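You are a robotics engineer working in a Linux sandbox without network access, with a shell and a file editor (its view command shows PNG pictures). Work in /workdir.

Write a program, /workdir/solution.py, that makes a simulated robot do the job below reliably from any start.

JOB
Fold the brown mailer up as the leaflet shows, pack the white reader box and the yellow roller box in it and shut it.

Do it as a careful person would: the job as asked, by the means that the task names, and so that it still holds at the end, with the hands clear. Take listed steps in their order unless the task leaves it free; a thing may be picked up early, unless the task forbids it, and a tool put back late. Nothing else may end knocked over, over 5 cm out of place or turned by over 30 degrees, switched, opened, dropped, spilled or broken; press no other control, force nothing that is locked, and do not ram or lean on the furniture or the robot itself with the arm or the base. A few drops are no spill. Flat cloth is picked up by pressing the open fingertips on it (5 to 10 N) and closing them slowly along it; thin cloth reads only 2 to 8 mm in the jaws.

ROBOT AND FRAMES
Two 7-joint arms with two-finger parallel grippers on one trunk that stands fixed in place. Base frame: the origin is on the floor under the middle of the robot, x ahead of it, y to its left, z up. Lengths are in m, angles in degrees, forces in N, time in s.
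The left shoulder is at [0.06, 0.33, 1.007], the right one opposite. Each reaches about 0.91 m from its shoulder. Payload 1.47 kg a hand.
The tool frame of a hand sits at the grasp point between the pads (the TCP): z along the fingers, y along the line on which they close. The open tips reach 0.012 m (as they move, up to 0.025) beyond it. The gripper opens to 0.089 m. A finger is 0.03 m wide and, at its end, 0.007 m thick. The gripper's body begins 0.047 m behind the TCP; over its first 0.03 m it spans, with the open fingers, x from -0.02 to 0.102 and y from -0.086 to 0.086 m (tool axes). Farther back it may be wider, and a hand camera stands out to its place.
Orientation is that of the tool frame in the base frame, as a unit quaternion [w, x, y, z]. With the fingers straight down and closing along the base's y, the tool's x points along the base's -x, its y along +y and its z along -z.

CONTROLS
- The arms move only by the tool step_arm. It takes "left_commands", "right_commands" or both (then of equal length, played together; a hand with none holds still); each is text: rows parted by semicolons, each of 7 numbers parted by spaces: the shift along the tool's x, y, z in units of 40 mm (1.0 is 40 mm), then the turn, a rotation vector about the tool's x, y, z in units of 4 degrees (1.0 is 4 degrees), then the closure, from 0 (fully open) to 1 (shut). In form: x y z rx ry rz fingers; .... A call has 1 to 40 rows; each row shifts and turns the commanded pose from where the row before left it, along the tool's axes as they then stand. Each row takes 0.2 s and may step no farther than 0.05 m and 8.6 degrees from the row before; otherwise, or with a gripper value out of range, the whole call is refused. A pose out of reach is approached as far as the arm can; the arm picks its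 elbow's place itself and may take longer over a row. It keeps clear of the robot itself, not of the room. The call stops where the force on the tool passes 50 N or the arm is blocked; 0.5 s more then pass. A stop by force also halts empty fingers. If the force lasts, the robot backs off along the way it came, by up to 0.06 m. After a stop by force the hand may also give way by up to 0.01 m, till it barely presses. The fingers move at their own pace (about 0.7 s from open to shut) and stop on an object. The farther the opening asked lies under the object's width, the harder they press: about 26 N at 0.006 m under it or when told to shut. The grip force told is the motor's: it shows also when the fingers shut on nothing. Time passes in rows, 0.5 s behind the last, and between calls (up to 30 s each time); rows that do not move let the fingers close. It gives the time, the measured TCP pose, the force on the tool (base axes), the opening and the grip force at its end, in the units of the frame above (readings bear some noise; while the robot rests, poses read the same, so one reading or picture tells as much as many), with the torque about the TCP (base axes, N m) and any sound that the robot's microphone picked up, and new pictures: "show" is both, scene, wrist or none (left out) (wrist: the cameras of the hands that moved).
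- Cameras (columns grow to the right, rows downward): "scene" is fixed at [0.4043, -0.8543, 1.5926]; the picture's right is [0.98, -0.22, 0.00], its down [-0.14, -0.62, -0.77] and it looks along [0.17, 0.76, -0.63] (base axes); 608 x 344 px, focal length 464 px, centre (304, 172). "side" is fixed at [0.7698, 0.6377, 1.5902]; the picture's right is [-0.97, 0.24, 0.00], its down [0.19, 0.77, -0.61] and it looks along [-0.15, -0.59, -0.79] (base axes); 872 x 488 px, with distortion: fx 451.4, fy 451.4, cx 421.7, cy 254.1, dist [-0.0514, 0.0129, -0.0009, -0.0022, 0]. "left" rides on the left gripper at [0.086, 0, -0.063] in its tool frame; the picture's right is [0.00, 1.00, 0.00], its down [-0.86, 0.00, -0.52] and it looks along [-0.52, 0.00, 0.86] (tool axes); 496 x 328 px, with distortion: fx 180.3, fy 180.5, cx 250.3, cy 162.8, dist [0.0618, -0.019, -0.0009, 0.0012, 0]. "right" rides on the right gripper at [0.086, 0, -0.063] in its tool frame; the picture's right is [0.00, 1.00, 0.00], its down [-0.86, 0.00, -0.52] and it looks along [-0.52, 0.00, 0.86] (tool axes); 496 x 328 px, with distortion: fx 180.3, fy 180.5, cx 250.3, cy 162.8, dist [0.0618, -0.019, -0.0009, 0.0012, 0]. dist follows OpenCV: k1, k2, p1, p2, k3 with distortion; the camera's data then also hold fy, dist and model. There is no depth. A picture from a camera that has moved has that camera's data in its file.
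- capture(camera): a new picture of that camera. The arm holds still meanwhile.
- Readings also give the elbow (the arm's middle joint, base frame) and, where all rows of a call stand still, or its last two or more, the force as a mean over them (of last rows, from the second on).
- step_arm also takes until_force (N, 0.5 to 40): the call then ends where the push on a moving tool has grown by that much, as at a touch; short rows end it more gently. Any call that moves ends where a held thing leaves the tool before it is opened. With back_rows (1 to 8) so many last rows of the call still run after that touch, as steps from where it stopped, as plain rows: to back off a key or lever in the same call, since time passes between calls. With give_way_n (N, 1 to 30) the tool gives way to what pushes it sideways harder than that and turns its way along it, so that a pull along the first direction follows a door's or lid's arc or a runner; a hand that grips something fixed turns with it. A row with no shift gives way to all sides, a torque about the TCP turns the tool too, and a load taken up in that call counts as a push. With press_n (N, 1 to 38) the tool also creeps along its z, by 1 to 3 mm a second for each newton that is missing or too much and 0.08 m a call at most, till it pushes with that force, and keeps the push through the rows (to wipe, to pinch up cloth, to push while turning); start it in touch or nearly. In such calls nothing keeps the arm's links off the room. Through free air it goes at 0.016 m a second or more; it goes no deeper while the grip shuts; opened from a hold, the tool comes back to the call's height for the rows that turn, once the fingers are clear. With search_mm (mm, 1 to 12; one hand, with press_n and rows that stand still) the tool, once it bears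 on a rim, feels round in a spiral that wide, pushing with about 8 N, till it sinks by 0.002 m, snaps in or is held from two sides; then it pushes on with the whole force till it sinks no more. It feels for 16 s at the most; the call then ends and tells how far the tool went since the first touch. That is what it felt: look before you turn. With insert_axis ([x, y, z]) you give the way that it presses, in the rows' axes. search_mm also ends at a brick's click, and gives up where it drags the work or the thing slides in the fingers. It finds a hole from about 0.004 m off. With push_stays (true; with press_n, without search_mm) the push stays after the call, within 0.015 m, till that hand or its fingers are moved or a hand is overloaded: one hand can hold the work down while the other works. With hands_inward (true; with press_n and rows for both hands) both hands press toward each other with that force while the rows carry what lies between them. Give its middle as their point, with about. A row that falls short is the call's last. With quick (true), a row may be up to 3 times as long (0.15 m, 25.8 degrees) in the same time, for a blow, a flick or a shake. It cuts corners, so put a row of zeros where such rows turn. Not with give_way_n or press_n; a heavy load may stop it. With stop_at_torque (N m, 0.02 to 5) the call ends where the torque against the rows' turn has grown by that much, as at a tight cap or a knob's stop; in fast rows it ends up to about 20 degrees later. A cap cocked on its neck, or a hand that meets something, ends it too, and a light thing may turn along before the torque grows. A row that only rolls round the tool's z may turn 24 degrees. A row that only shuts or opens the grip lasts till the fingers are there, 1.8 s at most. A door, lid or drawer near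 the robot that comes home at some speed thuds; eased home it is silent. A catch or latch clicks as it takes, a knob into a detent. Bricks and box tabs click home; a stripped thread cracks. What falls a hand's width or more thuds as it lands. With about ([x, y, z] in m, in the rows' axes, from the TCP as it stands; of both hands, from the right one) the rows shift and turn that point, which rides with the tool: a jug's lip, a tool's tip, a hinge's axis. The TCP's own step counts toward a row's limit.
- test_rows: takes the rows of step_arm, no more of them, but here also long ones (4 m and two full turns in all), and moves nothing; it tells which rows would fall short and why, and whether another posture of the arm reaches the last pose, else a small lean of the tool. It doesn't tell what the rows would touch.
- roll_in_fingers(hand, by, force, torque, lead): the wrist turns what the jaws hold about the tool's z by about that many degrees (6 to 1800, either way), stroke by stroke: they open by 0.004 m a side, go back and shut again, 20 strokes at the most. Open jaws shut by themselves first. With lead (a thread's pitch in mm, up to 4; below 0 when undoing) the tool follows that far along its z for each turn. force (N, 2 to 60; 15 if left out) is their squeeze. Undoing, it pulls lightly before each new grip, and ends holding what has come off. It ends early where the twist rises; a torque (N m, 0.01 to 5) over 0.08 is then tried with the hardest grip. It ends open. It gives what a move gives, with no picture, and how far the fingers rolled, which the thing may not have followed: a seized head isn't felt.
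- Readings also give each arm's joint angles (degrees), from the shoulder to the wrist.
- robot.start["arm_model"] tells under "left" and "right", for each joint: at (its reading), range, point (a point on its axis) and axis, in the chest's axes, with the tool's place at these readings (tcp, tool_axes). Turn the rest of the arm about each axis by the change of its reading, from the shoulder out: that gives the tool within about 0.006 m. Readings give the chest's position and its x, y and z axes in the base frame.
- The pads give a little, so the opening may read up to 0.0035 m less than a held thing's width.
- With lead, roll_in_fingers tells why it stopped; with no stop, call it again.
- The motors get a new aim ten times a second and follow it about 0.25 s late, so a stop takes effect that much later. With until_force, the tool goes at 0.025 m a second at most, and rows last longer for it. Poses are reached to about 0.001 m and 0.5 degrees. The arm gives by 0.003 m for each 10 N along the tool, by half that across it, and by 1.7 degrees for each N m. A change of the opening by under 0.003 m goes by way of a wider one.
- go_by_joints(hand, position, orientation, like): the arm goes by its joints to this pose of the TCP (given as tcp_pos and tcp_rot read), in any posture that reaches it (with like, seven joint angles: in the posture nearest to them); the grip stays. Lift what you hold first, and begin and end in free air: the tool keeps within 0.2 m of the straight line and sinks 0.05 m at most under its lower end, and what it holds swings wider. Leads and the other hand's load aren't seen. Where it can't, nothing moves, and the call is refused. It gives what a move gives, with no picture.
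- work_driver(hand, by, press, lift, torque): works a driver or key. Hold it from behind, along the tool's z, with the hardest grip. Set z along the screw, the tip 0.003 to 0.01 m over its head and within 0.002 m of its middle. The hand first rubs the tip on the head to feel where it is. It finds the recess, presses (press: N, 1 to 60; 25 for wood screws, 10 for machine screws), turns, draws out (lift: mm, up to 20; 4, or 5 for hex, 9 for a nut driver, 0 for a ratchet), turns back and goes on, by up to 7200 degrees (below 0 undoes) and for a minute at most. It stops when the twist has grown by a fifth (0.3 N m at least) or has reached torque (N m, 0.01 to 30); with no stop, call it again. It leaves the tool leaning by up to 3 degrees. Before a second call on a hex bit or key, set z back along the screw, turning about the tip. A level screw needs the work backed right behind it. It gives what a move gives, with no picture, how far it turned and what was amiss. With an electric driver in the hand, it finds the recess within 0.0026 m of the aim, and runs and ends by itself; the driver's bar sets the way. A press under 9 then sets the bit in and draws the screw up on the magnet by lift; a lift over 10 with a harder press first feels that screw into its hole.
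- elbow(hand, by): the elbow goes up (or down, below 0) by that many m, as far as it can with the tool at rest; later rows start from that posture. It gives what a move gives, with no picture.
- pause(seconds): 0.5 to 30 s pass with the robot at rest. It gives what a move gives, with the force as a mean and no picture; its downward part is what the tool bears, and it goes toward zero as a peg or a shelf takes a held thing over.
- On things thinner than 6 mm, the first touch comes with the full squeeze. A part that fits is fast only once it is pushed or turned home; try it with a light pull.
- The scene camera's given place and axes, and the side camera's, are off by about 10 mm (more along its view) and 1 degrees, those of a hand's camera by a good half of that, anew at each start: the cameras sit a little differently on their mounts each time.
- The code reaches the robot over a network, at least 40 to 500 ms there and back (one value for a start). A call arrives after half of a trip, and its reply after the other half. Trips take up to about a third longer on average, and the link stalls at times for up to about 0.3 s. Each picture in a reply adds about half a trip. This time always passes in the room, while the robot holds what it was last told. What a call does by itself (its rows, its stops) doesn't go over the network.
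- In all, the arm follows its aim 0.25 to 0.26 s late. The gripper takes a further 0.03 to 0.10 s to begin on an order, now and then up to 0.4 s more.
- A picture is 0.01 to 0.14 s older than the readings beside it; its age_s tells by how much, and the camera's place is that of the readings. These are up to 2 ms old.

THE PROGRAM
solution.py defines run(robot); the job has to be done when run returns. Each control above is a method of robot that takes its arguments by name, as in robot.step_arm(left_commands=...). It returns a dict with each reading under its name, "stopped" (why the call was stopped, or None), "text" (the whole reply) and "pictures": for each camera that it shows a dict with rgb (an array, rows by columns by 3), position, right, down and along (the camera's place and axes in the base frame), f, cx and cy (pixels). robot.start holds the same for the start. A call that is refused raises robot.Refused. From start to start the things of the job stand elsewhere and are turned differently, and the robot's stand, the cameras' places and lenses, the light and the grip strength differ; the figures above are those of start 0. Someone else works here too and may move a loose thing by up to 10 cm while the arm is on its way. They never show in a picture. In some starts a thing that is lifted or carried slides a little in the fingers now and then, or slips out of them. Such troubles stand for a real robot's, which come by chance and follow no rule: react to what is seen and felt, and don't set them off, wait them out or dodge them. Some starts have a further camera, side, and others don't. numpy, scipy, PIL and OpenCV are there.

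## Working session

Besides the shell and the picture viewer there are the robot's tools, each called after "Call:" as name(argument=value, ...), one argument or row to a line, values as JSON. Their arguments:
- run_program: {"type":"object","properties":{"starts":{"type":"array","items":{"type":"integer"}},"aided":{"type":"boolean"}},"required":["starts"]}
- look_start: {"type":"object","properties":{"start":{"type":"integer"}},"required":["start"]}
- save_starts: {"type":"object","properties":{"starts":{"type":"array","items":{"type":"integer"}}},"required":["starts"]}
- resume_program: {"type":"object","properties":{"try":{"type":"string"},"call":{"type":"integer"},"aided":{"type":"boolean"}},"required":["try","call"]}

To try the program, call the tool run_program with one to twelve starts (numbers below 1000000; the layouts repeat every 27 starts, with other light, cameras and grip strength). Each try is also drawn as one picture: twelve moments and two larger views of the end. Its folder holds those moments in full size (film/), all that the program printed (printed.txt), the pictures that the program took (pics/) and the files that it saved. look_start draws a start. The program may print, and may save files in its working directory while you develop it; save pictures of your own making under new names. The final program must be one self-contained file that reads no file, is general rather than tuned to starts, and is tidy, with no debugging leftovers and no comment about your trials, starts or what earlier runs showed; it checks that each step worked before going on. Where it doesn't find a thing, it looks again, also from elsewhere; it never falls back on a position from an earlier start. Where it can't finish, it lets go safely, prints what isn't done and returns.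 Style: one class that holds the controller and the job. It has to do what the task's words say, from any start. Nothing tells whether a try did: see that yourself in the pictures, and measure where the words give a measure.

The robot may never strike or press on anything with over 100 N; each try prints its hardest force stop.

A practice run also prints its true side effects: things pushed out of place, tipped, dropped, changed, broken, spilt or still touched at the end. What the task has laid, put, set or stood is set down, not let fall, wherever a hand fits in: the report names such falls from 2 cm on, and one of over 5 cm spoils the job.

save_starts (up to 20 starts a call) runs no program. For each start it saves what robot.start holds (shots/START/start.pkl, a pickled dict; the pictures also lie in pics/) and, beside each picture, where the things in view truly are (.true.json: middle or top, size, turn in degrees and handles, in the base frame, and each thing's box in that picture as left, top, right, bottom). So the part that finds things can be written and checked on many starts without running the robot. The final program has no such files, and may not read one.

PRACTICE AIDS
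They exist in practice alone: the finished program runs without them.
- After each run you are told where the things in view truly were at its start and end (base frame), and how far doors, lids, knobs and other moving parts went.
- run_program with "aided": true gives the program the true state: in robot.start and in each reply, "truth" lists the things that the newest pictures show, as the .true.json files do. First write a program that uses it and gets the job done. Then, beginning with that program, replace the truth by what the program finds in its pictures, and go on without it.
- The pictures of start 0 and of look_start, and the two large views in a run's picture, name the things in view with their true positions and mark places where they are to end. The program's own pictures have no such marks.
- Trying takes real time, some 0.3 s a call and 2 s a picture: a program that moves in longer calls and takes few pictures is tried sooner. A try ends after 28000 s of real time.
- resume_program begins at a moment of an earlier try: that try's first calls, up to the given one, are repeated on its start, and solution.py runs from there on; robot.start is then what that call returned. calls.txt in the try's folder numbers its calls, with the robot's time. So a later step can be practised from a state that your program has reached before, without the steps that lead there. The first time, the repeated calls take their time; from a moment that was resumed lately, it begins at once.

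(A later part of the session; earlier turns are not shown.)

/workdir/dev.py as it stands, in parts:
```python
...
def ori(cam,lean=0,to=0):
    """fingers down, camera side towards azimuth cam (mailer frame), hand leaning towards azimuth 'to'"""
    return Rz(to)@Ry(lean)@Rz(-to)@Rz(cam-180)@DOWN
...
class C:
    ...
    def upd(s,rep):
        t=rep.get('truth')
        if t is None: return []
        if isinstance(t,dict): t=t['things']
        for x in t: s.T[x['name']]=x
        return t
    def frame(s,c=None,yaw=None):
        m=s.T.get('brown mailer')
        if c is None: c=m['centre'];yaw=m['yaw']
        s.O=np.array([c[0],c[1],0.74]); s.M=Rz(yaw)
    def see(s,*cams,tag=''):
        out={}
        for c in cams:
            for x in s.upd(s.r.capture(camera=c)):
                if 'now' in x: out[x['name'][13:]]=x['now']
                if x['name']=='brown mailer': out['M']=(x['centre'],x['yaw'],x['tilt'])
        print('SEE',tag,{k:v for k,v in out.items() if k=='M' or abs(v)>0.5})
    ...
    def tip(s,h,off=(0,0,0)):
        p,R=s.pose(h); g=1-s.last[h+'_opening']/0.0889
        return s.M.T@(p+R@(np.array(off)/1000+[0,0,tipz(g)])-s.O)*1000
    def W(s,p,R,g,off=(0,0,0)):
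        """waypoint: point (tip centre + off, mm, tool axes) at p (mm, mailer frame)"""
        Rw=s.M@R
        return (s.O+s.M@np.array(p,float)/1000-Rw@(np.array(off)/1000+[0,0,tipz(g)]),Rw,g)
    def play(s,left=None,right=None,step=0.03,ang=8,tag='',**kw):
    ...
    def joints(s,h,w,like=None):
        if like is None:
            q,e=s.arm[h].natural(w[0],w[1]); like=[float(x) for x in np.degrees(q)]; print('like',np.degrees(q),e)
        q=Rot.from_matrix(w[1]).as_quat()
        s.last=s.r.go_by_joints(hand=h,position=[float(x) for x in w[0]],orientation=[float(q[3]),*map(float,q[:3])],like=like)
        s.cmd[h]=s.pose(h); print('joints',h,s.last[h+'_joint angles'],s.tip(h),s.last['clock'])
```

Call:
run_program(
  starts=[0],
  aided=true,
)

```text
start 0: the program ran to its end; ended at 23 s after 21 calls; force stops 0; side effects: spares is still touched; picture: runs/007_start0/film.png
truly, at the start (base frame, m): brown mailer middle [0.553, 0.097, 0.742], turned -75.0 degrees; white reader box middle [0.653, -0.307, 0.749], turned 39.0 degrees; brown mailer inside top [0.557, 0.098, 0.743], turned -75.0 degrees; yellow roller box middle [0.806, 0.377, 0.749], turned -85.0 degrees; brown mailer left inner wall middle [0.503, 0.287, 0.742], turned to -0.0 degrees (shut 90.0, open 0.0); brown mailer left wall top middle [0.511, 0.255, 0.742], turned to -0.0 degrees (shut 90.0, open 0.0); brown mailer left outer wall middle [0.52, 0.222, 0.742], turned to 0.0 degrees (shut 90.0, open 0.0); brown mailer left front ear middle [0.439, 0.192, 0.742], turned to -0.0 degrees (shut 90.0, open 0.0); red keypad box middle [0.518, 0.384, 0.749], turned -108.0 degrees; brown mailer left back ear middle [0.605, 0.235, 0.742], turned to -0.0 degrees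 (shut 90.0, open 0.0); brown mailer front wall middle [0.469, 0.075, 0.742], turned to -0.0 degrees (shut 90.0, open 0.0); spare printer module middle [0.634, 0.415, 0.756], turned -105.0 degrees; brown mailer left lid wing middle [0.692, 0.247, 0.742], turned to -0.0 degrees (shut 90.0, open 0.0); brown mailer back wall middle [0.637, 0.12, 0.742], turned to 0.0 degrees (shut 90.0, open 0.0); brown mailer lid middle [0.72, 0.141, 0.742], turned to -0.0 degrees (shut 90.0, open 0.0); brown mailer right front ear middle [0.5, -0.04, 0.742], turned to -0.0 degrees (shut 90.0, open 0.0)
truly, at the end (base frame, m): brown mailer middle [0.553, 0.097, 0.741], turned -75.0 degrees; white reader box middle [0.653, -0.307, 0.749], turned 39.0 degrees; brown mailer inside top [0.557, 0.098, 0.743], turned -75.0 degrees; yellow roller box middle [0.806, 0.377, 0.749], turned -85.0 degrees; brown mailer left outer wall middle [0.521, 0.222, 0.742], turned to 0.0 degrees (shut 90.0, open 0.0); brown mailer front wall middle [0.469, 0.075, 0.742], turned to -0.0 degrees (shut 90.0, open 0.0); brown mailer left back ear middle [0.606, 0.235, 0.742], turned to 0.0 degrees (shut 90.0, open 0.0); brown mailer left wall top middle [0.512, 0.255, 0.742], turned to -0.0 degrees (shut 90.0, open 0.0); brown mailer right front ear middle [0.501, -0.041, 0.742], turned to -0.0 degrees (shut 90.0, open 0.0); brown mailer back wall middle [0.638, 0.119, 0.741], turned to 0.0 degrees (shut 90.0, open 0.0); brown mailer left front ear middle [0.44, 0.191, 0.742], turned to 0.0 degrees (shut 90.0, open 0.0); brown mailer left inner wall middle [0.504, 0.287, 0.742], turned to -0.0 degrees (shut 90.0, open 0.0); brown mailer right outer wall middle [0.586, -0.028, 0.742], turned to 0.0 degrees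 (shut 90.0, open 0.0); brown mailer left lid wing middle [0.693, 0.247, 0.741], turned to 0.0 degrees (shut 90.0, open 0.0); brown mailer lid middle [0.72, 0.141, 0.742], turned to -0.0 degrees (shut 90.0, open 0.0); brown mailer right wall top middle [0.594, -0.061, 0.742], turned to -0.0 degrees (shut 90.0, open 0.0)
truly, parts that move: brown mailer left inner wall turns from 90 (shut) to 0 (open) degrees: -0 at the start, -0 to -0 on the way, -0 at the end; brown mailer left wall top turns from 90 (shut) to 0 (open) degrees: -0 at the start, -0 to -0 on the way, -0 at the end; brown mailer left outer wall turns from 90 (shut) to 0 (open) degrees: 0 at the start, 0 to 0 on the way, 0 at the end; brown mailer left front ear turns from 90 (shut) to 0 (open) degrees: -0 at the start, -0 to -0 on the way, 0 at the end; brown mailer left back ear turns from 90 (shut) to 0 (open) degrees: -0 at the start, -0 to -0 on the way, 0 at the end; brown mailer front wall turns from 90 (shut) to 0 (open) degrees: -0 at the start, -0 to -0 on the way, -0 at the end; brown mailer left lid wing turns from 90 (shut) to 0 (open) degrees: -0 at the start, -0 to -0 on the way, 0 at the end; brown mailer back wall turns from 90 (shut) to 0 (open) degrees: 0 at the start, 0 to 0 on the way, 0 at the end
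like [  9.7   6.1   0.  123.4  33.2  44.7  46.6] 3.176708162201196e-08
joints left [12.3, 6.1, -2.7, 123.4, 33.8, 44.7, 46.1] [-74.9  20.4 161.4] 4.6
like [ 42.3  11.3  -0.  112.    0.   56.7 117.6] 2.1995454700458275e-08
joints right [41.1, 11.3, 1.4, 112.0, -0.6, 56.8, 117.9] [  49.6 -130.3  161.4] 7.0
 l tip [-70.8  20.3  19.5] err [-0.8  0.4 -0.4] 0.4 F [-0.5  0.9  0.5] op 0.0 t 8.7 
 r tip [  50.2 -133.7   11.7] err [0.2 1.3 1.7] 0.3 F [0.5 0.2 0.1] op 0.0 t 8.7 
 l tip [-71.5  20.1   8.3] err [-1.4  0.2 13.4] 0.4 F [-1.  -1.4  1.9] op 0.0 t 10.2 stopped in row 1 (left hand): the force on the tool changed 
 l tip [-70.1  21.4   7.4] err [ 1.4  1.2 -0.9] 0.4 F [-6.7 -7.9 18.6] op 0.0 t 11.4 
 r tip [  49.8 -132.1    0.2] err [-0.2 -0.1  5.2] 0.3 F [ 0.4 -0.8 -0.5] op 0.0 t 13.6 stopped in row 8 (right hand): the force on the tool changed
 r tip [  49.9 -131.7    0.1] err [-0.1  0.3  0.4] 0.3 F [-0.5 -2.   2.8] op 0.0 t 14.6 
 r tip [  50.4 -130.5    0.2] err [  0.4 -15.5   0.5] 0.3 F [ 0.5  0.1 -0.4] op 0.0 t 15.8 stopped in row 3 (right hand): the force on the tool changed
 r tip [  49.9 -129.5    0.3] err [-0.1 -0.   0.1] 0.3 F [ 1.3 -0.9  1.7] op 0.0 t 16.8 
 r tip [  50.4 -128.9    2.6] err [ 0.4  0.5 -0.7] 0.3 F [-0.  -0.8  0.4] op 0.0 t 17.6 
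SEE 3 {'M': ([0.553, 0.097, 0.741], -75.0, 0)}
 r tip [  49.4 -129.     6. ] err [-0.6  0.2 -0.5] 0.2 F [ 0.4 -0.1  0. ] op 0.0 t 18.8 
SEE 6 {'M': ([0.553, 0.097, 0.741], -75.0, 0)}
 r tip [  50.6 -128.4   10.7] err [0.6 0.1 0.1] 0.3 F [0.7 0.1 0. ] op 0.0 t 19.7 
SEE 10 {'M': ([0.553, 0.097, 0.741], -75.0, 0)}
 r tip [  49.5 -126.9   15.6] err [-0.5  0.5 -0.1] 0.3 F [ 0.5 -0.   0.5] op 0.0 t 20.7 
SEE 15 {'M': ([0.553, 0.097, 0.741], -75.0, 0)}
 r tip [  50.6 -124.5   20.4] err [ 0.6  1.3 -0.3] 0.3 F [0.7 0.4 0.1] op 0.0 t 21.9 
SEE 20 {'M': ([0.553, 0.097, 0.741], -75.0, 0)}
 r tip [  50.5 -121.3   29.5] err [ 0.5  0.2 -0.7] 0.3 F [-0.6  0.1  0.4] op 0.0 t 22.9 
SEE 30 {'M': ([0.553, 0.097, 0.741], -75.0, 0)}
```

```bash
cd /workdir; python3 - <<'E'
s=open('dev.py').read()
s+='''
    def here(s,h,d=(0,0,0)):
        return (s.cmd[h][0]+s.M@np.array(d,float)/1000,s.cmd[h][1],s.g[h])
    def axis(s,h,d):
        return [float(x) for x in s.cmd[h][1].T@s.M@np.array(d,float)]
'''
open('dev.py','w').write(s)
E
cat > solution.py <<'E'
import sys; sys.path.insert(0,'/workdir')
from dev import *
def run(robot):
    c=C(robot); c.frame([.553,.097],-75.3); W=c.W
    RR=ori(0)
    c.cmd['right']=W([50,-132,0.2],RR,1)[:2]
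    c.play(right=[c.here('right')]*8,press_n=6,insert_axis=c.axis('right',[0,1,0]))
    c.play(right=[c.here('right',[0,0,z]) for z in (1,2,3,4,5,6)],press_n=6,insert_axis=c.axis('right',[0,1,0]))
    c.see('right')
    c.play(right=[c.here('right',[0,0,z]) for z in (2,4,6,8,10)],press_n=6,insert_axis=c.axis('right',[0,1,0]))
    c.see('right')
    c.play(right=[c.here('right',[0,0,z]) for z in (2,4,6,8,10)],press_n=6,insert_axis=c.axis('right',[0,1,0]))
    c.see('right')
E
```

```text
(no output)
```

Call:
resume_program(
  try="007_start0",
  call=6,
  aided=true,
)

```text
start 0: the program ran to its end; ended at 21 s after 7 calls; force stops 0; side effects: spares is still touched; picture: runs/008_start0/film.png
truly, at the start (base frame, m): brown mailer middle [0.553, 0.097, 0.742], turned -75.0 degrees; white reader box middle [0.653, -0.307, 0.749], turned 39.0 degrees; brown mailer inside top [0.557, 0.098, 0.743], turned -75.0 degrees; yellow roller box middle [0.806, 0.377, 0.749], turned -85.0 degrees; brown mailer left inner wall middle [0.503, 0.287, 0.742], turned to -0.0 degrees (shut 90.0, open 0.0); brown mailer left wall top middle [0.511, 0.255, 0.742], turned to -0.0 degrees (shut 90.0, open 0.0); brown mailer left outer wall middle [0.52, 0.222, 0.742], turned to 0.0 degrees (shut 90.0, open 0.0); brown mailer left front ear middle [0.439, 0.192, 0.742], turned to -0.0 degrees (shut 90.0, open 0.0); red keypad box middle [0.518, 0.384, 0.749], turned -108.0 degrees; brown mailer left back ear middle [0.605, 0.235, 0.742], turned to -0.0 degrees (shut 90.0, open 0.0); brown mailer front wall middle [0.469, 0.075, 0.742], turned to -0.0 degrees (shut 90.0, open 0.0); spare printer module middle [0.634, 0.415, 0.756], turned -105.0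 degrees; brown mailer left lid wing middle [0.692, 0.247, 0.742], turned to -0.0 degrees (shut 90.0, open 0.0); brown mailer back wall middle [0.637, 0.12, 0.742], turned to 0.0 degrees (shut 90.0, open 0.0); brown mailer lid middle [0.72, 0.141, 0.742], turned to -0.0 degrees (shut 90.0, open 0.0); brown mailer right front ear middle [0.5, -0.04, 0.742], turned to -0.0 degrees (shut 90.0, open 0.0)
truly, at the end (base frame, m): brown mailer middle [0.555, 0.097, 0.741], turned -75.0 degrees; white reader box middle [0.653, -0.307, 0.749], turned 39.0 degrees; brown mailer inside top [0.558, 0.098, 0.743], turned -75.0 degrees; yellow roller box middle [0.806, 0.377, 0.749], turned -85.0 degrees; brown mailer left outer wall middle [0.52, 0.221, 0.742], turned to 0.0 degrees (shut 90.0, open 0.0); brown mailer front wall middle [0.471, 0.074, 0.742], turned to 0.4 degrees (shut 90.0, open 0.0); brown mailer left back ear middle [0.605, 0.235, 0.742], turned to 0.0 degrees (shut 90.0, open 0.0); brown mailer right front ear middle [0.504, -0.041, 0.742], turned to 0.0 degrees (shut 90.0, open 0.0); brown mailer left wall top middle [0.511, 0.254, 0.742], turned to -0.0 degrees (shut 90.0, open 0.0); brown mailer back wall middle [0.639, 0.12, 0.741], turned to 0.0 degrees (shut 90.0, open 0.0); brown mailer left front ear middle [0.44, 0.19, 0.742], turned to 0.0 degrees (shut 90.0, open 0.0); brown mailer left inner wall middle [0.503, 0.286, 0.742], turned to -0.0 degrees (shut 90.0, open 0.0); brown mailer right outer wall middle [0.589, -0.028, 0.742], turned to 0.0 degrees (shut 90.0, open 0.0); brown mailer right wall top middle [0.598, -0.06, 0.742], turned to -0.0 degrees (shut 90.0, open 0.0); brown mailer left lid wing middle [0.693, 0.248, 0.741], turned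 to 0.0 degrees (shut 90.0, open 0.0); brown mailer lid middle [0.721, 0.142, 0.742], turned to -0.0 degrees (shut 90.0, open 0.0)
truly, parts that move: brown mailer left inner wall turns from 90 (shut) to 0 (open) degrees: -0 at the start, -0 to -0 on the way, -0 at the end; brown mailer left wall top turns from 90 (shut) to 0 (open) degrees: -0 at the start, -0 to -0 on the way, -0 at the end; brown mailer left outer wall turns from 90 (shut) to 0 (open) degrees: 0 at the start, 0 to 0 on the way, 0 at the end; brown mailer left front ear turns from 90 (shut) to 0 (open) degrees: -0 at the start, -0 to -0 on the way, 0 at the end; brown mailer left back ear turns from 90 (shut) to 0 (open) degrees: -0 at the start, -0 to -0 on the way, 0 at the end; brown mailer front wall turns from 90 (shut) to 0 (open) degrees: -0 at the start, -0 to 0.4 on the way, 0.4 at the end; brown mailer left lid wing turns from 90 (shut) to 0 (open) degrees: -0 at the start, -0 to -0 on the way, 0 at the end; brown mailer back wall turns from 90 (shut) to 0 (open) degrees: 0 at the start, 0 to 0 on the way, 0 at the end
 r tip [  50.7 -123.2    0.1] err [ 0.7  9.  -0.1] 0.5 F [ 0.9 -5.6  3.1] op 0.0 t 15.8 
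 r tip [  50.2 -114.9    6.3] err [-0.5  8.1  0.2] 0.5 F [-0.3 -0.   1.1] op 0.0 t 17.6 
SEE  {'M': ([0.554, 0.097, 0.741], -75.0, 0)}
 r tip [  49.7 -102.6   16.3] err [-0.5 12.3  0. ] 0.0 F [-0.1 -0.1 -0.1] op 0.0 t 19.3 
SEE  {'M': ([0.554, 0.097, 0.741], -75.0, 0)}
 r tip [ 50.6 -90.   25.9] err [ 0.9 12.7 -0.4] 0.2 F [0.7 0.8 0.6] op 0.0 t 21.1 
SEE  {'M': ([0.555, 0.097, 0.741], -75.0, 0)}
```

```bash
cd /workdir; cat >> dev.py <<'E'
    def ang(s,*names):
        s.upd(s.last); return [s.T.get('brown mailer '+n,{}).get('now') for n in names]
    def F(s,h): return s.M.T@s.last[h+'_force']
E
cat > solution.py <<'E'
import sys; sys.path.insert(0,'/workdir')
from dev import *
def run(robot):
    c=C(robot); c.frame([.553,.097],-75.3); W=c.W; c.verbose=False
    RL=ori(90,20,90)
    c.joints('left',W([10,40,150],RL,0))
    c.joints('right',W([35,-140,150],ori(0),1))
    c.play(left=[W([10,40,15],RL,0)])
    c.play(left=[W([10,40,-5],RL,0)],until_force=8)
    c.play(left=[c.here('left')]*3,press_n=25,push_stays=True)
    print(c.tip('left'),c.F('left'))
    for name,RR,g,off,f in (('flat',ori(0),1,(0,0,0),6),('away6',ori(0,6,-90),1,(0,0,0),6),('tow',ori(0,4,90),1,(0,0,0),6),('flat12',ori(0),1,(0,0,0),12),('narrow',ori(-90,3,-90),1,(-10,0,0),8),('pad',ori(0,4,-90),0.4,(0,0,0),8)):
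        v=-130
        if name=='pad': v=-130+30
        c.play(right=[W([35,v,10],RR,g,off)]*2)
        c.play(right=[W([35,v,-5],RR,g,off)],until_force=2,step=.002)
        ax=c.axis('right',[0,1,0])
        c.play(right=[c.here('right')]*10,press_n=f,insert_axis=ax); c.see('right')
        print(name,c.tip('right'),c.F('right'),c.ang('front wall'))
        for k in range(5):
            c.play(right=[c.here('right',[0,0,(1.2,1.2,2,3,4)[k]])]*2)
            print('   ',c.tip('right'),c.F('right'),c.ang('front wall'))
        c.see('right')
        c.play(right=[c.here('right',[0,-10,0])]*2)
E
```

```text
(no output)
```

Call:
run_program(
  starts=[0],
  aided=true,
)

```text
start 0: the program ran to its end; ended at 91 s after 71 calls; force stops 0; side effects: spares is still touched; picture: runs/009_start0/film.png
truly, at the start (base frame, m): brown mailer middle [0.553, 0.097, 0.742], turned -75.0 degrees; white reader box middle [0.653, -0.307, 0.749], turned 39.0 degrees; brown mailer inside top [0.557, 0.098, 0.743], turned -75.0 degrees; yellow roller box middle [0.806, 0.377, 0.749], turned -85.0 degrees; brown mailer left inner wall middle [0.503, 0.287, 0.742], turned to -0.0 degrees (shut 90.0, open 0.0); brown mailer left wall top middle [0.511, 0.255, 0.742], turned to -0.0 degrees (shut 90.0, open 0.0); brown mailer left outer wall middle [0.52, 0.222, 0.742], turned to 0.0 degrees (shut 90.0, open 0.0); brown mailer left front ear middle [0.439, 0.192, 0.742], turned to -0.0 degrees (shut 90.0, open 0.0); red keypad box middle [0.518, 0.384, 0.749], turned -108.0 degrees; brown mailer left back ear middle [0.605, 0.235, 0.742], turned to -0.0 degrees (shut 90.0, open 0.0); brown mailer front wall middle [0.469, 0.075, 0.742], turned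 to -0.0 degrees (shut 90.0, open 0.0); spare printer module middle [0.634, 0.415, 0.756], turned -105.0 degrees; brown mailer left lid wing middle [0.692, 0.247, 0.742], turned to -0.0 degrees (shut 90.0, open 0.0); brown mailer back wall middle [0.637, 0.12, 0.742], turned to 0.0 degrees (shut 90.0, open 0.0); brown mailer lid middle [0.72, 0.141, 0.742], turned to -0.0 degrees (shut 90.0, open 0.0); brown mailer right front ear middle [0.5, -0.04, 0.742], turned to -0.0 degrees (shut 90.0, open 0.0)
truly, at the end (base frame, m): brown mailer middle [0.554, 0.096, 0.742], turned -75.0 degrees; white reader box middle [0.653, -0.307, 0.749], turned 39.0 degrees; brown mailer inside top [0.558, 0.097, 0.743], turned -75.0 degrees; yellow roller box middle [0.806, 0.377, 0.749], turned -85.0 degrees; brown mailer back wall middle [0.639, 0.119, 0.742], turned to 0.2 degrees (shut 90.0, open 0.0); brown mailer front wall middle [0.471, 0.074, 0.742], turned to 1.1 degrees (shut 90.0, open 0.0); brown mailer right front ear middle [0.503, -0.042, 0.742], turned to -0.0 degrees (shut 90.0, open 0.0); brown mailer right back ear middle [0.668, 0.003, 0.742], turned to 0.1 degrees (shut 90.0, open 0.0); brown mailer right outer wall middle [0.588, -0.028, 0.742], turned to 0.3 degrees (shut 90.0, open 0.0); brown mailer lid middle [0.721, 0.141, 0.742], turned to 0.3 degrees (shut 90.0, open 0.0); brown mailer left back ear middle [0.606, 0.234, 0.742], turned to 0.1 degrees (shut 90.0, open 0.0); brown mailer left outer wall middle [0.521, 0.221, 0.742], turned to 0.3 degrees (shut 90.0, open 0.0); brown mailer left front ear middle [0.441, 0.19, 0.742], turned to -0.0 degrees (shut 90.0, open 0.0); brown mailer right wall top middle [0.596, -0.061, 0.742], turned to -0.0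 degrees (shut 90.0, open 0.0); brown mailer right lid wing middle [0.75, 0.035, 0.742], turned to -0.0 degrees (shut 90.0, open 0.0); brown mailer left lid wing middle [0.693, 0.247, 0.742], turned to -0.0 degrees (shut 90.0, open 0.0)
truly, parts that move: brown mailer left inner wall turns from 90 (shut) to 0 (open) degrees: -0 at the start, -0 to -0 on the way, -0 at the end; brown mailer left wall top turns from 90 (shut) to 0 (open) degrees: -0 at the start, -0 to -0 on the way, -0 at the end; brown mailer left outer wall turns from 90 (shut) to 0 (open) degrees: 0 at the start, 0 to 0.5 on the way, 0.3 at the end; brown mailer left front ear turns from 90 (shut) to 0 (open) degrees: -0 at the start, -0 to -0 on the way, -0 at the end; brown mailer left back ear turns from 90 (shut) to 0 (open) degrees: -0 at the start, -0 to 0.1 on the way, 0.1 at the end; brown mailer front wall turns from 90 (shut) to 0 (open) degrees: -0 at the start, -0 to 2.2 on the way, 1.1 at the end; brown mailer left lid wing turns from 90 (shut) to 0 (open) degrees: -0 at the start, -0 to -0 on the way, -0 at the end; brown mailer back wall turns from 90 (shut) to 0 (open) degrees: 0 at the start, 0 to 3 on the way, 0.2 at the end
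   [  34.  -123.4    0.3] [ 0.6 -5.4  0.3] [-0.0]
    [  34.1 -123.1    2.2] [ 0.5 -3.3 -0.6] [0.8]
    [  34.2 -123.1    5.6] [ 1.  -2.6  0.4] [1.5]
    [  34.2 -123.1    9.6] [ 0.4 -4.2 -0.4] [1.9]
SEE  {'M': ([0.553, 0.097, 0.744], -75.0, 2), 'back wall': 2.5, 'front wall': 1.9}
SEE  {'M': ([0.553, 0.097, 0.742], -75.0, 0), 'front wall': 0.9}
away6 [  35.4 -123.     0.6] [ 1.5 -7.2  2.6] [0.9]
    [  35.4 -122.9    0.7] [ 1.  -5.7  0.7] [0.9]
    [  35.5 -122.9    1.7] [ 1.2 -3.1  0. ] [0.9]
    [  35.5 -122.7    3.6] [ 1.5 -3.1 -0.7] [1.1]
    [  35.5 -122.7    6.1] [ 0.8 -3.9 -1.4] [1.6]
    [  35.7 -122.3    9.9] [-0.  -3.6 -1.4] [2.1]
SEE  {'M': ([0.553, 0.097, 0.744], -75.0, 3), 'back wall': 3.0, 'front wall': 2.2}
SEE  {'M': ([0.553, 0.097, 0.742], -75.0, 0), 'front wall': 0.8}
tow [  35.3 -123.2    0.4] [ 0.6 -4.9  2.1] [0.8]
    [  35.3 -123.1    0.5] [-0.8 -4.   1.6] [0.8]
    [  35.4 -123.1    0.8] [ 1.2 -4.1  0. ] [0.8]
    [  35.5 -123.1    2.3] [-1.3 -4.6 -0.6] [0.8]
    [  35.5 -122.8    5.5] [ 1.7 -3.5  0.1] [1.5]
    [  35.6 -122.7    9.1] [ 0.4 -4.7  0. ] [2.0]
SEE  {'M': ([0.554, 0.097, 0.744], -75.0, 3), 'back wall': 2.6, 'front wall': 2.0}
SEE  {'M': ([0.554, 0.097, 0.742], -75.0, 0), 'front wall': 1.0}
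flat12 [  35.2 -122.6   -0. ] [  2.3 -12.4   6.5] [1.0]
    [  35.2 -122.5    0.1] [  1.4 -11.4   3.8] [1.0]
    [  35.2 -122.3    0.1] [-0.9 -8.1  2.2] [1.0]
    [  35.3 -122.3    1.3] [-0.6 -7.5  0.3] [1.0]
    [  35.6 -122.2    5.3] [-0.6 -7.8 -0.3] [1.7]
    [  35.8 -121.9    9.1] [-1.2 -5.3  0.2] [2.2]
SEE  {'M': ([0.554, 0.097, 0.744], -75.0, 3), 'back wall': 2.7, 'front wall': 2.2}
SEE  {'M': ([0.554, 0.096, 0.742], -75.0, 0)}
narrow [  36.4 -131.2    0.9] [ 1.3 -8.8  3.9] [0.1]
    [  36.4 -131.2    0.9] [ 1.5 -8.4  1.4] [0.1]
    [  36.4 -131.1    1. ] [ 1.8 -7.7  0.6] [0.1]
    [  36.4 -131.1    3.3] [ 0.8 -7.6  0.3] [0.9]
    [  36.3 -130.7    6.4] [ 0.9 -5.5  0.1] [1.4]
    [  36.5 -130.7   10.8] [-0.1 -3.4 -0.4] [2.1]
SEE  {'M': ([0.554, 0.096, 0.744], -75.0, 3), 'back wall': 2.7, 'front wall': 2.1}
SEE  {'M': ([0.554, 0.096, 0.742], -75.0, 0), 'front wall': 0.8}
pad [ 34.7 -88.5   2.6] [ 1.9 -8.1  3.8] [0.8]
    [ 34.7 -88.7   2.7] [ 0.5 -7.2  0.4] [0.8]
    [ 34.7 -88.6   2.8] [ 0.8 -8.  -0.5] [0.8]
    [ 34.8 -88.4   5. ] [-0.6 -6.7  0. ] [0.9]
    [ 34.7 -88.7   8.1] [ 0.3 -5.5 -1. ] [1.6]
    [ 34.8 -88.5  12.6] [ 1.2 -5.2 -0.9] [2.2]
SEE  {'M': ([0.554, 0.096, 0.744], -75.0, 3), 'front wall': 2.2, 'back wall': 2.8}
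```

```bash
cd /workdir
cat > solution.py <<'E'
import sys; sys.path.insert(0,'/workdir')
from dev import *
def run(robot):
    c=C(robot); c.frame([.553,.097],-75.3); W=c.W; c.verbose=False
    RL=ori(90,28,90)
    c.joints('left',W([0,5,150],RL,0))
    RR=ori(90,20,-90); off=(15,0,0)
    c.joints('right',W([35,-140,150],RR,1))
    c.play(left=[W([0,5,20],RL,0)])
    c.play(left=[W([0,5,-5],RL,0)],until_force=8)
    c.play(left=[c.here('left')]*3,press_n=25,push_stays=True)
    print(c.tip('left'),c.F('left'))
    RR=ori(90,2,-90)
    c.play(right=[W([35,-125,10],RR,1,off)]*2)
    c.play(right=[W([35,-125,-5],RR,1,off)],until_force=2,step=.002)
    c.play(right=[c.here('right')]*10,press_n=7,insert_axis=c.axis('right',[0,1,0])); c.see('right')
    t=c.tip('right',off);print(t,c.F('right'),c.ang('front wall'))
    def P(a,r): 
        a=np.radians(a); return [35,-56.5-r*np.cos(a)-1.3*np.sin(a),1.2+r*np.sin(a)-1.3*np.cos(a)]
    for a in (4,8,12,16,20,25,30):
        c.play(right=[W(P(a,59),ori(90,2+max(0,a-8),-90),1,off)]*2)
        print(a,c.tip('right',off),c.F('right'),c.ang('front wall'))
    RR=ori(90,40,-90)
    cur=30
    for A in (40,60,90,110,130):
        c.play(right=[W(P(a,50 if a>45 else 57),RR,1,off) for a in range(cur,A+1,5)]+[W(P(A,50 if A>45 else 57),RR,1,off)]*4)
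        print('fold',A,c.tip('right',off),c.F('right'),c.ang('front wall'))
        if A==130: c.see('right','left')
        cur=max(10,A-60)
        c.play(right=[W(P(a,50 if a>45 else 57),RR,1,off) for a in range(A,cur-1,-5)])
        print('   free',c.F('right'),c.ang('front wall'))
    for k in range(3):
        c.last=robot.pause(seconds=20); print(c.ang('front wall'))
    c.see('right')
E
```

```text
(no output)
```

Call:
run_program(
  starts=[0],
  aided=true,
)

```text
start 0: the program ran to its end; ended at 122 s after 32 calls; force stops 0; side effects: spares is still touched; picture: runs/010_start0/film.png
truly, at the start (base frame, m): brown mailer middle [0.553, 0.097, 0.742], turned -75.0 degrees; white reader box middle [0.653, -0.307, 0.749], turned 39.0 degrees; brown mailer inside top [0.557, 0.098, 0.743], turned -75.0 degrees; yellow roller box middle [0.806, 0.377, 0.749], turned -85.0 degrees; brown mailer left inner wall middle [0.503, 0.287, 0.742], turned to -0.0 degrees (shut 90.0, open 0.0); brown mailer left wall top middle [0.511, 0.255, 0.742], turned to -0.0 degrees (shut 90.0, open 0.0); brown mailer left outer wall middle [0.52, 0.222, 0.742], turned to 0.0 degrees (shut 90.0, open 0.0); brown mailer left front ear middle [0.439, 0.192, 0.742], turned to -0.0 degrees (shut 90.0, open 0.0); red keypad box middle [0.518, 0.384, 0.749], turned -108.0 degrees; brown mailer left back ear middle [0.605, 0.235, 0.742], turned to -0.0 degrees (shut 90.0, open 0.0); brown mailer front wall middle [0.469, 0.075, 0.742], turned to -0.0 degrees (shut 90.0, open 0.0); spare printer module middle [0.634, 0.415, 0.756], turned -105.0 degrees; brown mailer left lid wing middle [0.692, 0.247, 0.742], turned to -0.0 degrees (shut 90.0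, open 0.0); brown mailer back wall middle [0.637, 0.12, 0.742], turned to 0.0 degrees (shut 90.0, open 0.0); brown mailer lid middle [0.72, 0.141, 0.742], turned to -0.0 degrees (shut 90.0, open 0.0); brown mailer right front ear middle [0.5, -0.04, 0.742], turned to -0.0 degrees (shut 90.0, open 0.0)
truly, at the end (base frame, m): brown mailer middle [0.553, 0.097, 0.741], turned -75.0 degrees; white reader box middle [0.653, -0.307, 0.749], turned 39.0 degrees; brown mailer inside top [0.557, 0.098, 0.743], turned -75.0 degrees; yellow roller box middle [0.806, 0.377, 0.749], turned -85.0 degrees; brown mailer front wall middle [0.469, 0.074, 0.742], turned to 0.8 degrees (shut 90.0, open 0.0); brown mailer back wall middle [0.637, 0.119, 0.741], turned to 0.0 degrees (shut 90.0, open 0.0); brown mailer right front ear middle [0.501, -0.041, 0.742], turned to -0.0 degrees (shut 90.0, open 0.0); brown mailer right outer wall middle [0.586, -0.028, 0.742], turned to 0.0 degrees (shut 90.0, open 0.0); brown mailer left outer wall middle [0.52, 0.221, 0.742], turned to 0.0 degrees (shut 90.0, open 0.0); brown mailer right back ear middle [0.666, 0.003, 0.742], turned to 0.0 degrees (shut 90.0, open 0.0); brown mailer left back ear middle [0.605, 0.234, 0.742], turned to 0.0 degrees (shut 90.0, open 0.0); brown mailer left front ear middle [0.439, 0.19, 0.742], turned to -0.0 degrees (shut 90.0, open 0.0); brown mailer lid middle [0.719, 0.141, 0.742], turned to -0.0 degrees (shut 90.0, open 0.0); brown mailer right wall top middle [0.595, -0.061, 0.742], turned to -0.0 degrees (shut 90.0, open 0.0); brown mailer left wall top middle [0.511, 0.254, 0.742], turned to -0.0 degrees (shut 90.0, open 0.0); brown mailer right lid wing middle [0.748, 0.035, 0.742], turned to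 -0.0 degrees (shut 90.0, open 0.0)
truly, parts that move: brown mailer left inner wall turns from 90 (shut) to 0 (open) degrees: -0 at the start, -0 to -0 on the way, -0 at the end; brown mailer left wall top turns from 90 (shut) to 0 (open) degrees: -0 at the start, -0 to -0 on the way, -0 at the end; brown mailer left outer wall turns from 90 (shut) to 0 (open) degrees: 0 at the start, 0 to 0 on the way, 0 at the end; brown mailer left front ear turns from 90 (shut) to 0 (open) degrees: -0 at the start, -0 to -0 on the way, -0 at the end; brown mailer left back ear turns from 90 (shut) to 0 (open) degrees: -0 at the start, -0 to -0 on the way, 0 at the end; brown mailer front wall turns from 90 (shut) to 0 (open) degrees: -0 at the start, -0 to 13.6 on the way, 0.8 at the end; brown mailer left lid wing turns from 90 (shut) to 0 (open) degrees: -0 at the start, -0 to -0 on the way, -0 at the end; brown mailer back wall turns from 90 (shut) to 0 (open) degrees: 0 at the start, 0 to 0 on the way, 0 at the end
like [18.  40.4  0.  70.1 14.7 93.5 30.5] 3.165521041805428e-08
joints left [18.1, 40.4, -0.2, 70.1, 14.9, 93.6, 30.4] [  0.2   4.8 149.9] 4.3
like [ 47.5   0.8  -0.  131.3 -20.1  32.5  48.3] 2.778207827210311e-08
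joints right [30.1, 0.7, 17.4, 131.3, -20.2, 32.7, 48.0] [  34.4 -144.9  162.3] 7.0
[-0.3  5.9  9.4] [-5.2  1.6 22.5]
SEE  {'M': ([0.553, 0.097, 0.741], -75.0, 0)}
[  34.6 -117.4    1.1] [ 1.6 -8.3  3.9] [-0.0]
4 [  34.7 -117.3    1.7] [-0.  -7.2 -1.2] [0.5]
8 [  34.7 -117.4    4.3] [ 0.8 -6.2 -1.3] [3.0]
12 [  34.7 -116.7    8.1] [ 0.3 -8.3 -0.6] [6.6]
16 [  34.9 -116.    12. ] [ 0.6 -8.8 -1.9] [10.3]
20 [  34.7 -115.5   16. ] [ 0.1 -7.3 -1.8] [13.6]
25 [  35.2 -106.5   25.1] [0.7 0.4 0.3] [0.7]
30 [  34.4 -104.9   29.6] [-0.1 -0.2 -1.1] [0.7]
fold 40 [ 35.6 -98.   37. ] [ 0.8 -0.5  1.2] [0.7]
   free [ 5.2 -6.  20.5] [0.7]
fold 60 [ 34.1 -84.7  33.6] [ 0.  -0.3  0.4] [0.7]
   free [ 3.3 -4.1 18.5] [0.7]
fold 90 [ 34.6 -59.7  41.9] [ 0.  -0.7  0.4] [0.7]
   free [-1.   0.3 -0.6] [0.7]
fold 110 [ 35.5 -39.8  48.7] [ 0.1 -0.8  0.3] [0.7]
   free [-0.3 -0.   0.5] [0.7]
fold 130 [ 35.8 -25.4  40.7] [-0.4 -0.6 -1. ] [0.7]
SEE  {'M': ([0.553, 0.097, 0.741], -75.0, 0), 'front wall': 0.7}
   free [-0.1 -0.4  0.4] [0.7]
[0.7]
[0.8]
[0.8]
SEE  {'M': ([0.553, 0.097, 0.741], -75.0, 0), 'front wall': 0.8}
```

```bash
cd /workdir; cat > solution.py <<'E'
import sys; sys.path.insert(0,'/workdir')
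from dev import *
def run(robot):
    c=C(robot); c.frame([.553,.097],-75.3); W=c.W; c.verbose=False
    RR=ori(90,1,90); off=(15,0,0)
    c.play(right=[W([35,-125,10],RR,1,off)]*2)
    c.play(right=[W([35,-125,-5],RR,1,off)],until_force=2,step=.002)
    c.play(right=[c.here('right')]*10,press_n=7,insert_axis=c.axis('right',[0,1,0])); c.see('right')
    t=c.tip('right',off);print(t,c.F('right'),c.ang('front wall'))
    def P(a,r): 
        a=np.radians(a); return [35,-56.5-r*np.cos(a)-1.3*np.sin(a),1.2+r*np.sin(a)-1.3*np.cos(a)]
    r=-56.5-t[1]-2.5
    for a in (8,16,24,32,40,48,56):
        c.play(right=[W(P(b,r),RR,1,off) for b in (a-6,a-4,a-2,a)])
        print(a,c.tip('right',off),c.F('right'),c.ang('front wall'))
    c.play(right=[W(P(56,70),RR,1,off),W(P(30,80),RR,1,off)])
    print('free',c.ang('front wall'))
    RR=ori(90,35,-90)
    c.play(right=[W([35,-135,22],RR,1,off)])
    cur=20
    for A in (40,60,90,110,130):
        c.play(right=[W(P(a,52),RR,1,off) for a in range(cur,A+1,5)]+[W(P(A,52),RR,1,off)]*6)
        print('fold',A,c.tip('right',off),c.F('right'),c.ang('front wall'))
        if A==130: c.see('right','left')
        cur=max(20,A-70)
        c.play(right=[W(P(a,52),RR,1,off) for a in range(A,cur-1,-5)])
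        print('   free',c.F('right'),c.ang('front wall'))
    for k in range(3):
        c.last=robot.pause(seconds=20); print(c.ang('front wall'))
    c.see('right')
E
```

```text
(no output)
```

Call:
resume_program(
  try="010_start0",
  call=5,
  aided=true,
)

```text
start 0: the program ran to its end; ended at 130 s after 29 calls; force stops 0; side effects: spares is still touched; picture: runs/011_start0/film.png
truly, at the start (base frame, m): brown mailer middle [0.553, 0.097, 0.742], turned -75.0 degrees; white reader box middle [0.653, -0.307, 0.749], turned 39.0 degrees; brown mailer inside top [0.557, 0.098, 0.743], turned -75.0 degrees; yellow roller box middle [0.806, 0.377, 0.749], turned -85.0 degrees; brown mailer left inner wall middle [0.503, 0.287, 0.742], turned to -0.0 degrees (shut 90.0, open 0.0); brown mailer left wall top middle [0.511, 0.255, 0.742], turned to -0.0 degrees (shut 90.0, open 0.0); brown mailer left outer wall middle [0.52, 0.222, 0.742], turned to 0.0 degrees (shut 90.0, open 0.0); brown mailer left front ear middle [0.439, 0.192, 0.742], turned to -0.0 degrees (shut 90.0, open 0.0); red keypad box middle [0.518, 0.384, 0.749], turned -108.0 degrees; brown mailer left back ear middle [0.605, 0.235, 0.742], turned to -0.0 degrees (shut 90.0, open 0.0); brown mailer front wall middle [0.469, 0.075, 0.742], turned to -0.0 degrees (shut 90.0, open 0.0); spare printer module middle [0.634, 0.415, 0.756], turned -105.0 degrees; brown mailer left lid wing middle [0.692, 0.247, 0.742], turned to -0.0 degrees (shut 90.0, open 0.0); brown mailer back wall middle [0.637, 0.12, 0.742], turned to 0.0 degrees (shut 90.0, open 0.0); brown mailer lid middle [0.72, 0.141, 0.742], turned to -0.0 degrees (shut 90.0, open 0.0); brown mailer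 right front ear middle [0.5, -0.04, 0.742], turned to -0.0 degrees (shut 90.0, open 0.0)
truly, at the end (base frame, m): brown mailer middle [0.553, 0.097, 0.741], turned -75.0 degrees; white reader box middle [0.653, -0.307, 0.749], turned 39.0 degrees; brown mailer inside top [0.557, 0.098, 0.743], turned -75.0 degrees; yellow roller box middle [0.806, 0.377, 0.749], turned -85.0 degrees; brown mailer front wall middle [0.49, 0.08, 0.77], turned to 72.5 degrees (shut 90.0, open 0.0); brown mailer back wall middle [0.637, 0.119, 0.741], turned to 0.0 degrees (shut 90.0, open 0.0); brown mailer right front ear middle [0.521, -0.036, 0.769], turned to 0.0 degrees (shut 90.0, open 0.0); brown mailer right outer wall middle [0.586, -0.028, 0.742], turned to 0.0 degrees (shut 90.0, open 0.0); brown mailer left outer wall middle [0.52, 0.221, 0.742], turned to 0.0 degrees (shut 90.0, open 0.0); brown mailer right back ear middle [0.667, 0.003, 0.742], turned to 0.0 degrees (shut 90.0, open 0.0); brown mailer left back ear middle [0.605, 0.235, 0.742], turned to 0.0 degrees (shut 90.0, open 0.0); brown mailer left front ear middle [0.459, 0.196, 0.769], turned to 0.0 degrees (shut 90.0, open 0.0); brown mailer lid middle [0.72, 0.141, 0.742], turned to -0.0 degrees (shut 90.0, open 0.0); brown mailer right wall top middle [0.595, -0.061, 0.742], turned to -0.0 degrees (shut 90.0, open 0.0); brown mailer left wall top middle [0.511, 0.254, 0.742], turned to -0.0 degrees (shut 90.0, open 0.0); brown mailer right lid wing middle [0.748, 0.035, 0.742], turned to -0.0 degrees (shut 90.0, open 0.0)
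truly, parts that move: brown mailer left inner wall turns from 90 (shut) to 0 (open) degrees: -0 at the start, -0 to -0 on the way, -0 at the end; brown mailer left wall top turns from 90 (shut) to 0 (open) degrees: -0 at the start, -0 to -0 on the way, -0 at the end; brown mailer left outer wall turns from 90 (shut) to 0 (open) degrees: 0 at the start, 0 to 0 on the way, 0 at the end; brown mailer left front ear turns from 90 (shut) to 0 (open) degrees: -0 at the start, -0 to -0 on the way, 0 at the end; brown mailer left back ear turns from 90 (shut) to 0 (open) degrees: -0 at the start, -0 to -0 on the way, 0 at the end; brown mailer front wall turns from 90 (shut) to 0 (open) degrees: -0 at the start, -0 to 132.7 on the way, 72.5 at the end; brown mailer left lid wing turns from 90 (shut) to 0 (open) degrees: -0 at the start, -0 to -0 on the way, -0 at the end; brown mailer back wall turns from 90 (shut) to 0 (open) degrees: 0 at the start, 0 to 0 on the way, 0 at the end
SEE  {'M': ([0.553, 0.097, 0.741], -75.0, 0)}
[  34.1 -117.5    0.1] [ 1.5 -8.2  4. ] [0.0]
8 [  34.1 -117.4    3.4] [ 0.7 -8.  -1. ] [3.1]
16 [  34.4 -116.1   11.3] [-1.2 -8.4 -2.8] [10.8]
24 [  34.3 -114.6   18.1] [-0.5 -9.7 -1.5] [17.2]
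32 [  34.4 -107.    34.6] [  0.5 -13.1   3.5] [34.3]
40 [ 34.4 -99.8  43.6] [-0.8 -9.7  3.8] [45.2]
48 [ 34.4 -97.9  45.3] [  1.2 -14.2   8.8] [47.3]
56 [ 34.4 -89.3  52.1] [ 0.8 -9.8  8.5] [57.8]
free [25.1]
fold 40 [ 37.  -93.4  34.1] [ 0.3 -1.5 -0.2] [45.2]
   free [ 0.1 -0.8 -1.3] [29.6]
fold 60 [ 36.8 -79.6  44.7] [ 1.5 -3.2 -3. ] [63.2]
   free [-0.1 -0.6 -0.6] [31.3]
fold 90 [ 36.7 -53.3  52.4] [ 0.5 -3.5 -1.1] [94.9]
   free [ 0.1 -0.9 -0.3] [49.3]
fold 110 [ 36.2 -35.1  51.2] [ 0.8 -3.5 -0.2] [114.7]
   free [-0.1 -0.1 -0.3] [60.7]
fold 130 [ 37.  -20.2  42.6] [ 0.  -3.5  0.8] [132.7]
SEE  {'M': ([0.553, 0.097, 0.741], -75.0, 0), 'front wall': 132.7}
   free [ 0.3 -0.1 -0.4] [72.6]
[72.6]
[72.5]
[72.5]
SEE  {'M': ([0.553, 0.097, 0.741], -75.0, 0), 'front wall': 72.5}
```

```bash
cd /workdir; ls -l --time-style=full-iso runs/011_start0 runs/010_start0 | grep -E "solution|film.png"
cat > solution.py <<'E'
import sys; sys.path.insert(0,'/workdir')
from dev import *
def run(robot):
    c=C(robot); c.frame([.553,.097],-75.3); W=c.W; c.verbose=False
    off=(15,0,0); c.see('right')
    def P(a,r): 
        a=np.radians(a); return [35,-56.5-r*np.cos(a)-1.3*np.sin(a),1.2+r*np.sin(a)-1.3*np.cos(a)]
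    RR=ori(90,35,-90)
    def cyc(A,wait=0,lo=60,R2=None):
        c.play(right=[W(P(a,50),RR,1,off) for a in range(lo,A+1,5)]+[W(P(A,50),RR,1,off)]*3)
        c.last=robot.pause(seconds=1)
        print('fold',A,c.tip('right',off),c.F('right'),c.ang('front wall'))
        if wait: c.last=robot.pause(seconds=wait); print('   held',c.F('right'),c.ang('front wall'))
        c.play(right=[W(P(a,50),RR,1,off) for a in range(A,lo-1,-5)])
        print('   free',c.F('right'),c.ang('front wall'))
    cyc(90);cyc(110);cyc(130);cyc(130);cyc(130,30);cyc(130,30)
    c.play(left=[c.here('left',[0,0,5]),c.here('left',[0,40,5])]); c.play(left=[c.here('left',[0,0,-20])],until_force=8); c.play(left=[c.here('left')]*3,press_n=25,push_stays=True)
    RR=ori(90,25,-90)
    cyc(150);cyc(165);cyc(175);cyc(180,10)
    c.see('right')
E
cat runs/011_start0/calls.txt | tail -8
```

```text
-rw-r--r-- 1 agent agent 1460593 1970-01-01 00:00:00.000000000 +0000 film.png
-rw-r--r-- 1 agent agent    1650 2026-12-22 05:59:40.918285206 +0000 solution.py
-rw-r--r-- 1 agent agent 1472356 1970-01-01 00:00:00.000000000 +0000 film.png
-rw-r--r-- 1 agent agent    1456 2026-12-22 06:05:05.298501371 +0000 solution.py
27 64.4 s step_arm
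28 64.5 s capture
29 64.7 s capture
30 68.4 s step_arm
31 89.0 s pause
32 109.6 s pause
33 130.2 s pause
34 130.3 s capture
```

Call:
resume_program(
  try="011_start0",
  call=30,
  aided=true,
)

```text
start 0: the program crashed; ended at 182 s after 22 calls; force stops 0; side effects: spares is still touched; picture: runs/012_start0/film.png
truly, at the start (base frame, m): brown mailer middle [0.553, 0.097, 0.742], turned -75.0 degrees; white reader box middle [0.653, -0.307, 0.749], turned 39.0 degrees; brown mailer inside top [0.557, 0.098, 0.743], turned -75.0 degrees; yellow roller box middle [0.806, 0.377, 0.749], turned -85.0 degrees; brown mailer left inner wall middle [0.503, 0.287, 0.742], turned to -0.0 degrees (shut 90.0, open 0.0); brown mailer left wall top middle [0.511, 0.255, 0.742], turned to -0.0 degrees (shut 90.0, open 0.0); brown mailer left outer wall middle [0.52, 0.222, 0.742], turned to 0.0 degrees (shut 90.0, open 0.0); brown mailer left front ear middle [0.439, 0.192, 0.742], turned to -0.0 degrees (shut 90.0, open 0.0); red keypad box middle [0.518, 0.384, 0.749], turned -108.0 degrees; brown mailer left back ear middle [0.605, 0.235, 0.742], turned to -0.0 degrees (shut 90.0, open 0.0); brown mailer front wall middle [0.469, 0.075, 0.742], turned to -0.0 degrees (shut 90.0, open 0.0); spare printer module middle [0.634, 0.415, 0.756], turned -105.0 degrees; brown mailer left lid wing middle [0.692, 0.247, 0.742], turned to -0.0 degrees (shut 90.0, open 0.0); brown mailer back wall middle [0.637, 0.12, 0.742], turned to 0.0 degrees (shut 90.0, open 0.0); brown mailer lid middle [0.72, 0.141, 0.742], turned to -0.0 degrees (shut 90.0, open 0.0); brown mailer right front ear middle [0.5, -0.04, 0.742], turned to -0.0 degrees (shut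 90.0, open 0.0)
truly, at the end (base frame, m): brown mailer middle [0.553, 0.096, 0.741], turned -75.0 degrees; white reader box middle [0.653, -0.307, 0.749], turned 39.0 degrees; brown mailer inside top [0.557, 0.097, 0.743], turned -75.0 degrees; yellow roller box middle [0.806, 0.377, 0.749], turned -85.0 degrees; brown mailer front wall middle [0.491, 0.08, 0.771], turned to 75.6 degrees (shut 90.0, open 0.0); brown mailer back wall middle [0.637, 0.119, 0.741], turned to 0.0 degrees (shut 90.0, open 0.0); brown mailer right front ear middle [0.522, -0.036, 0.77], turned to 0.0 degrees (shut 90.0, open 0.0); brown mailer right outer wall middle [0.586, -0.028, 0.742], turned to 0.0 degrees (shut 90.0, open 0.0); brown mailer left outer wall middle [0.52, 0.221, 0.742], turned to 0.0 degrees (shut 90.0, open 0.0); brown mailer left front ear middle [0.46, 0.196, 0.77], turned to 0.0 degrees (shut 90.0, open 0.0); brown mailer right back ear middle [0.667, 0.003, 0.742], turned to 0.0 degrees (shut 90.0, open 0.0); brown mailer left back ear middle [0.605, 0.234, 0.742], turned to 0.0 degrees (shut 90.0, open 0.0); brown mailer lid middle [0.72, 0.141, 0.742], turned to -0.0 degrees (shut 90.0, open 0.0); brown mailer right wall top middle [0.595, -0.061, 0.742], turned to -0.0 degrees (shut 90.0, open 0.0); brown mailer left wall top middle [0.511, 0.254, 0.742], turned to -0.0 degrees (shut 90.0, open 0.0); brown mailer right lid wing middle [0.748, 0.035, 0.742], turned to -0.0 degrees (shut 90.0, open 0.0)
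truly, parts that move: brown mailer left inner wall turns from 90 (shut) to 0 (open) degrees: -0 at the start, -0 to -0 on the way, -0 at the end; brown mailer left wall top turns from 90 (shut) to 0 (open) degrees: -0 at the start, -0 to -0 on the way, -0 at the end; brown mailer left outer wall turns from 90 (shut) to 0 (open) degrees: 0 at the start, 0 to 0 on the way, 0 at the end; brown mailer left front ear turns from 90 (shut) to 0 (open) degrees: -0 at the start, -0 to -0 on the way, 0 at the end; brown mailer left back ear turns from 90 (shut) to 0 (open) degrees: -0 at the start, -0 to -0 on the way, 0 at the end; brown mailer front wall turns from 90 (shut) to 0 (open) degrees: -0 at the start, -0 to 132.7 on the way, 75.6 at the end; brown mailer left lid wing turns from 90 (shut) to 0 (open) degrees: -0 at the start, -0 to -0 on the way, -0 at the end; brown mailer back wall turns from 90 (shut) to 0 (open) degrees: 0 at the start, 0 to 0 on the way, 0 at the end
SEE  {'M': ([0.553, 0.097, 0.741], -75.0, 0), 'front wall': 72.6}
fold 90 [ 35.7 -58.3  51.1] [ 0.4 -0.8 -0.3] [89.4]
   free [-0.6 -0.2  0.7] [72.6]
fold 110 [ 35.5 -41.3  48.7] [-0.3 -1.3  1.2] [109.3]
   free [ 0.1 -0.9  0. ] [72.6]
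fold 130 [ 35.9 -26.9  40.6] [-1.9 -2.1  1.6] [128.6]
   free [-0.1  0.1 -0.3] [73.9]
fold 130 [ 35.8 -26.4  40.7] [-0.5 -1.7  0.8] [129.0]
   free [ 0.5 -0.   0.5] [74.7]
fold 130 [ 35.7 -26.6  40.9] [ 1.4 -1.2  0.9] [128.9]
   held [ 0.8 -1.3  1.5] [128.8]
   free [ 0.1  0.1 -0.1] [74.9]
fold 130 [ 35.9 -26.1  40.5] [ 0.1 -2.3  1.5] [129.5]
   held [ 1.3 -2.2  1.8] [129.6]
   free [-0.3 -0.7 -0.6] [75.6]
Traceback (most recent call last):
  File "solution.py", line 17, in run
    c.play(left=[c.here('left',[0,0,5]),c.here('left',[0,40,5])]); c.play(left=[c.here('left',[0,0,-20])],until_force=8); c.play(left=[c.here('left')]*3,press_n=25,push_stays=True)
    ~~~~~~^^^^^^^^^^^^^^^^^^^^^^^^^^^^^^^^^^^^^^^^^^^^^^^^^^^^^^^
  File "/workdir/dev.py", line 66, in play
    s.last=s.r.step_arm(**{h+'_commands':';'.join(r[a:a+40]) for h,r in rows.items()},**kw)
           ~~~~~~~~~~~~^^^^^^^^^^^^^^^^^^^^^^^^^^^^^^^^^^^^^^^^^^^^^^^^^^^^^^^^^^^^^^^^^^^^
Refused: -0.00337 is not a number from 0 to 1
```

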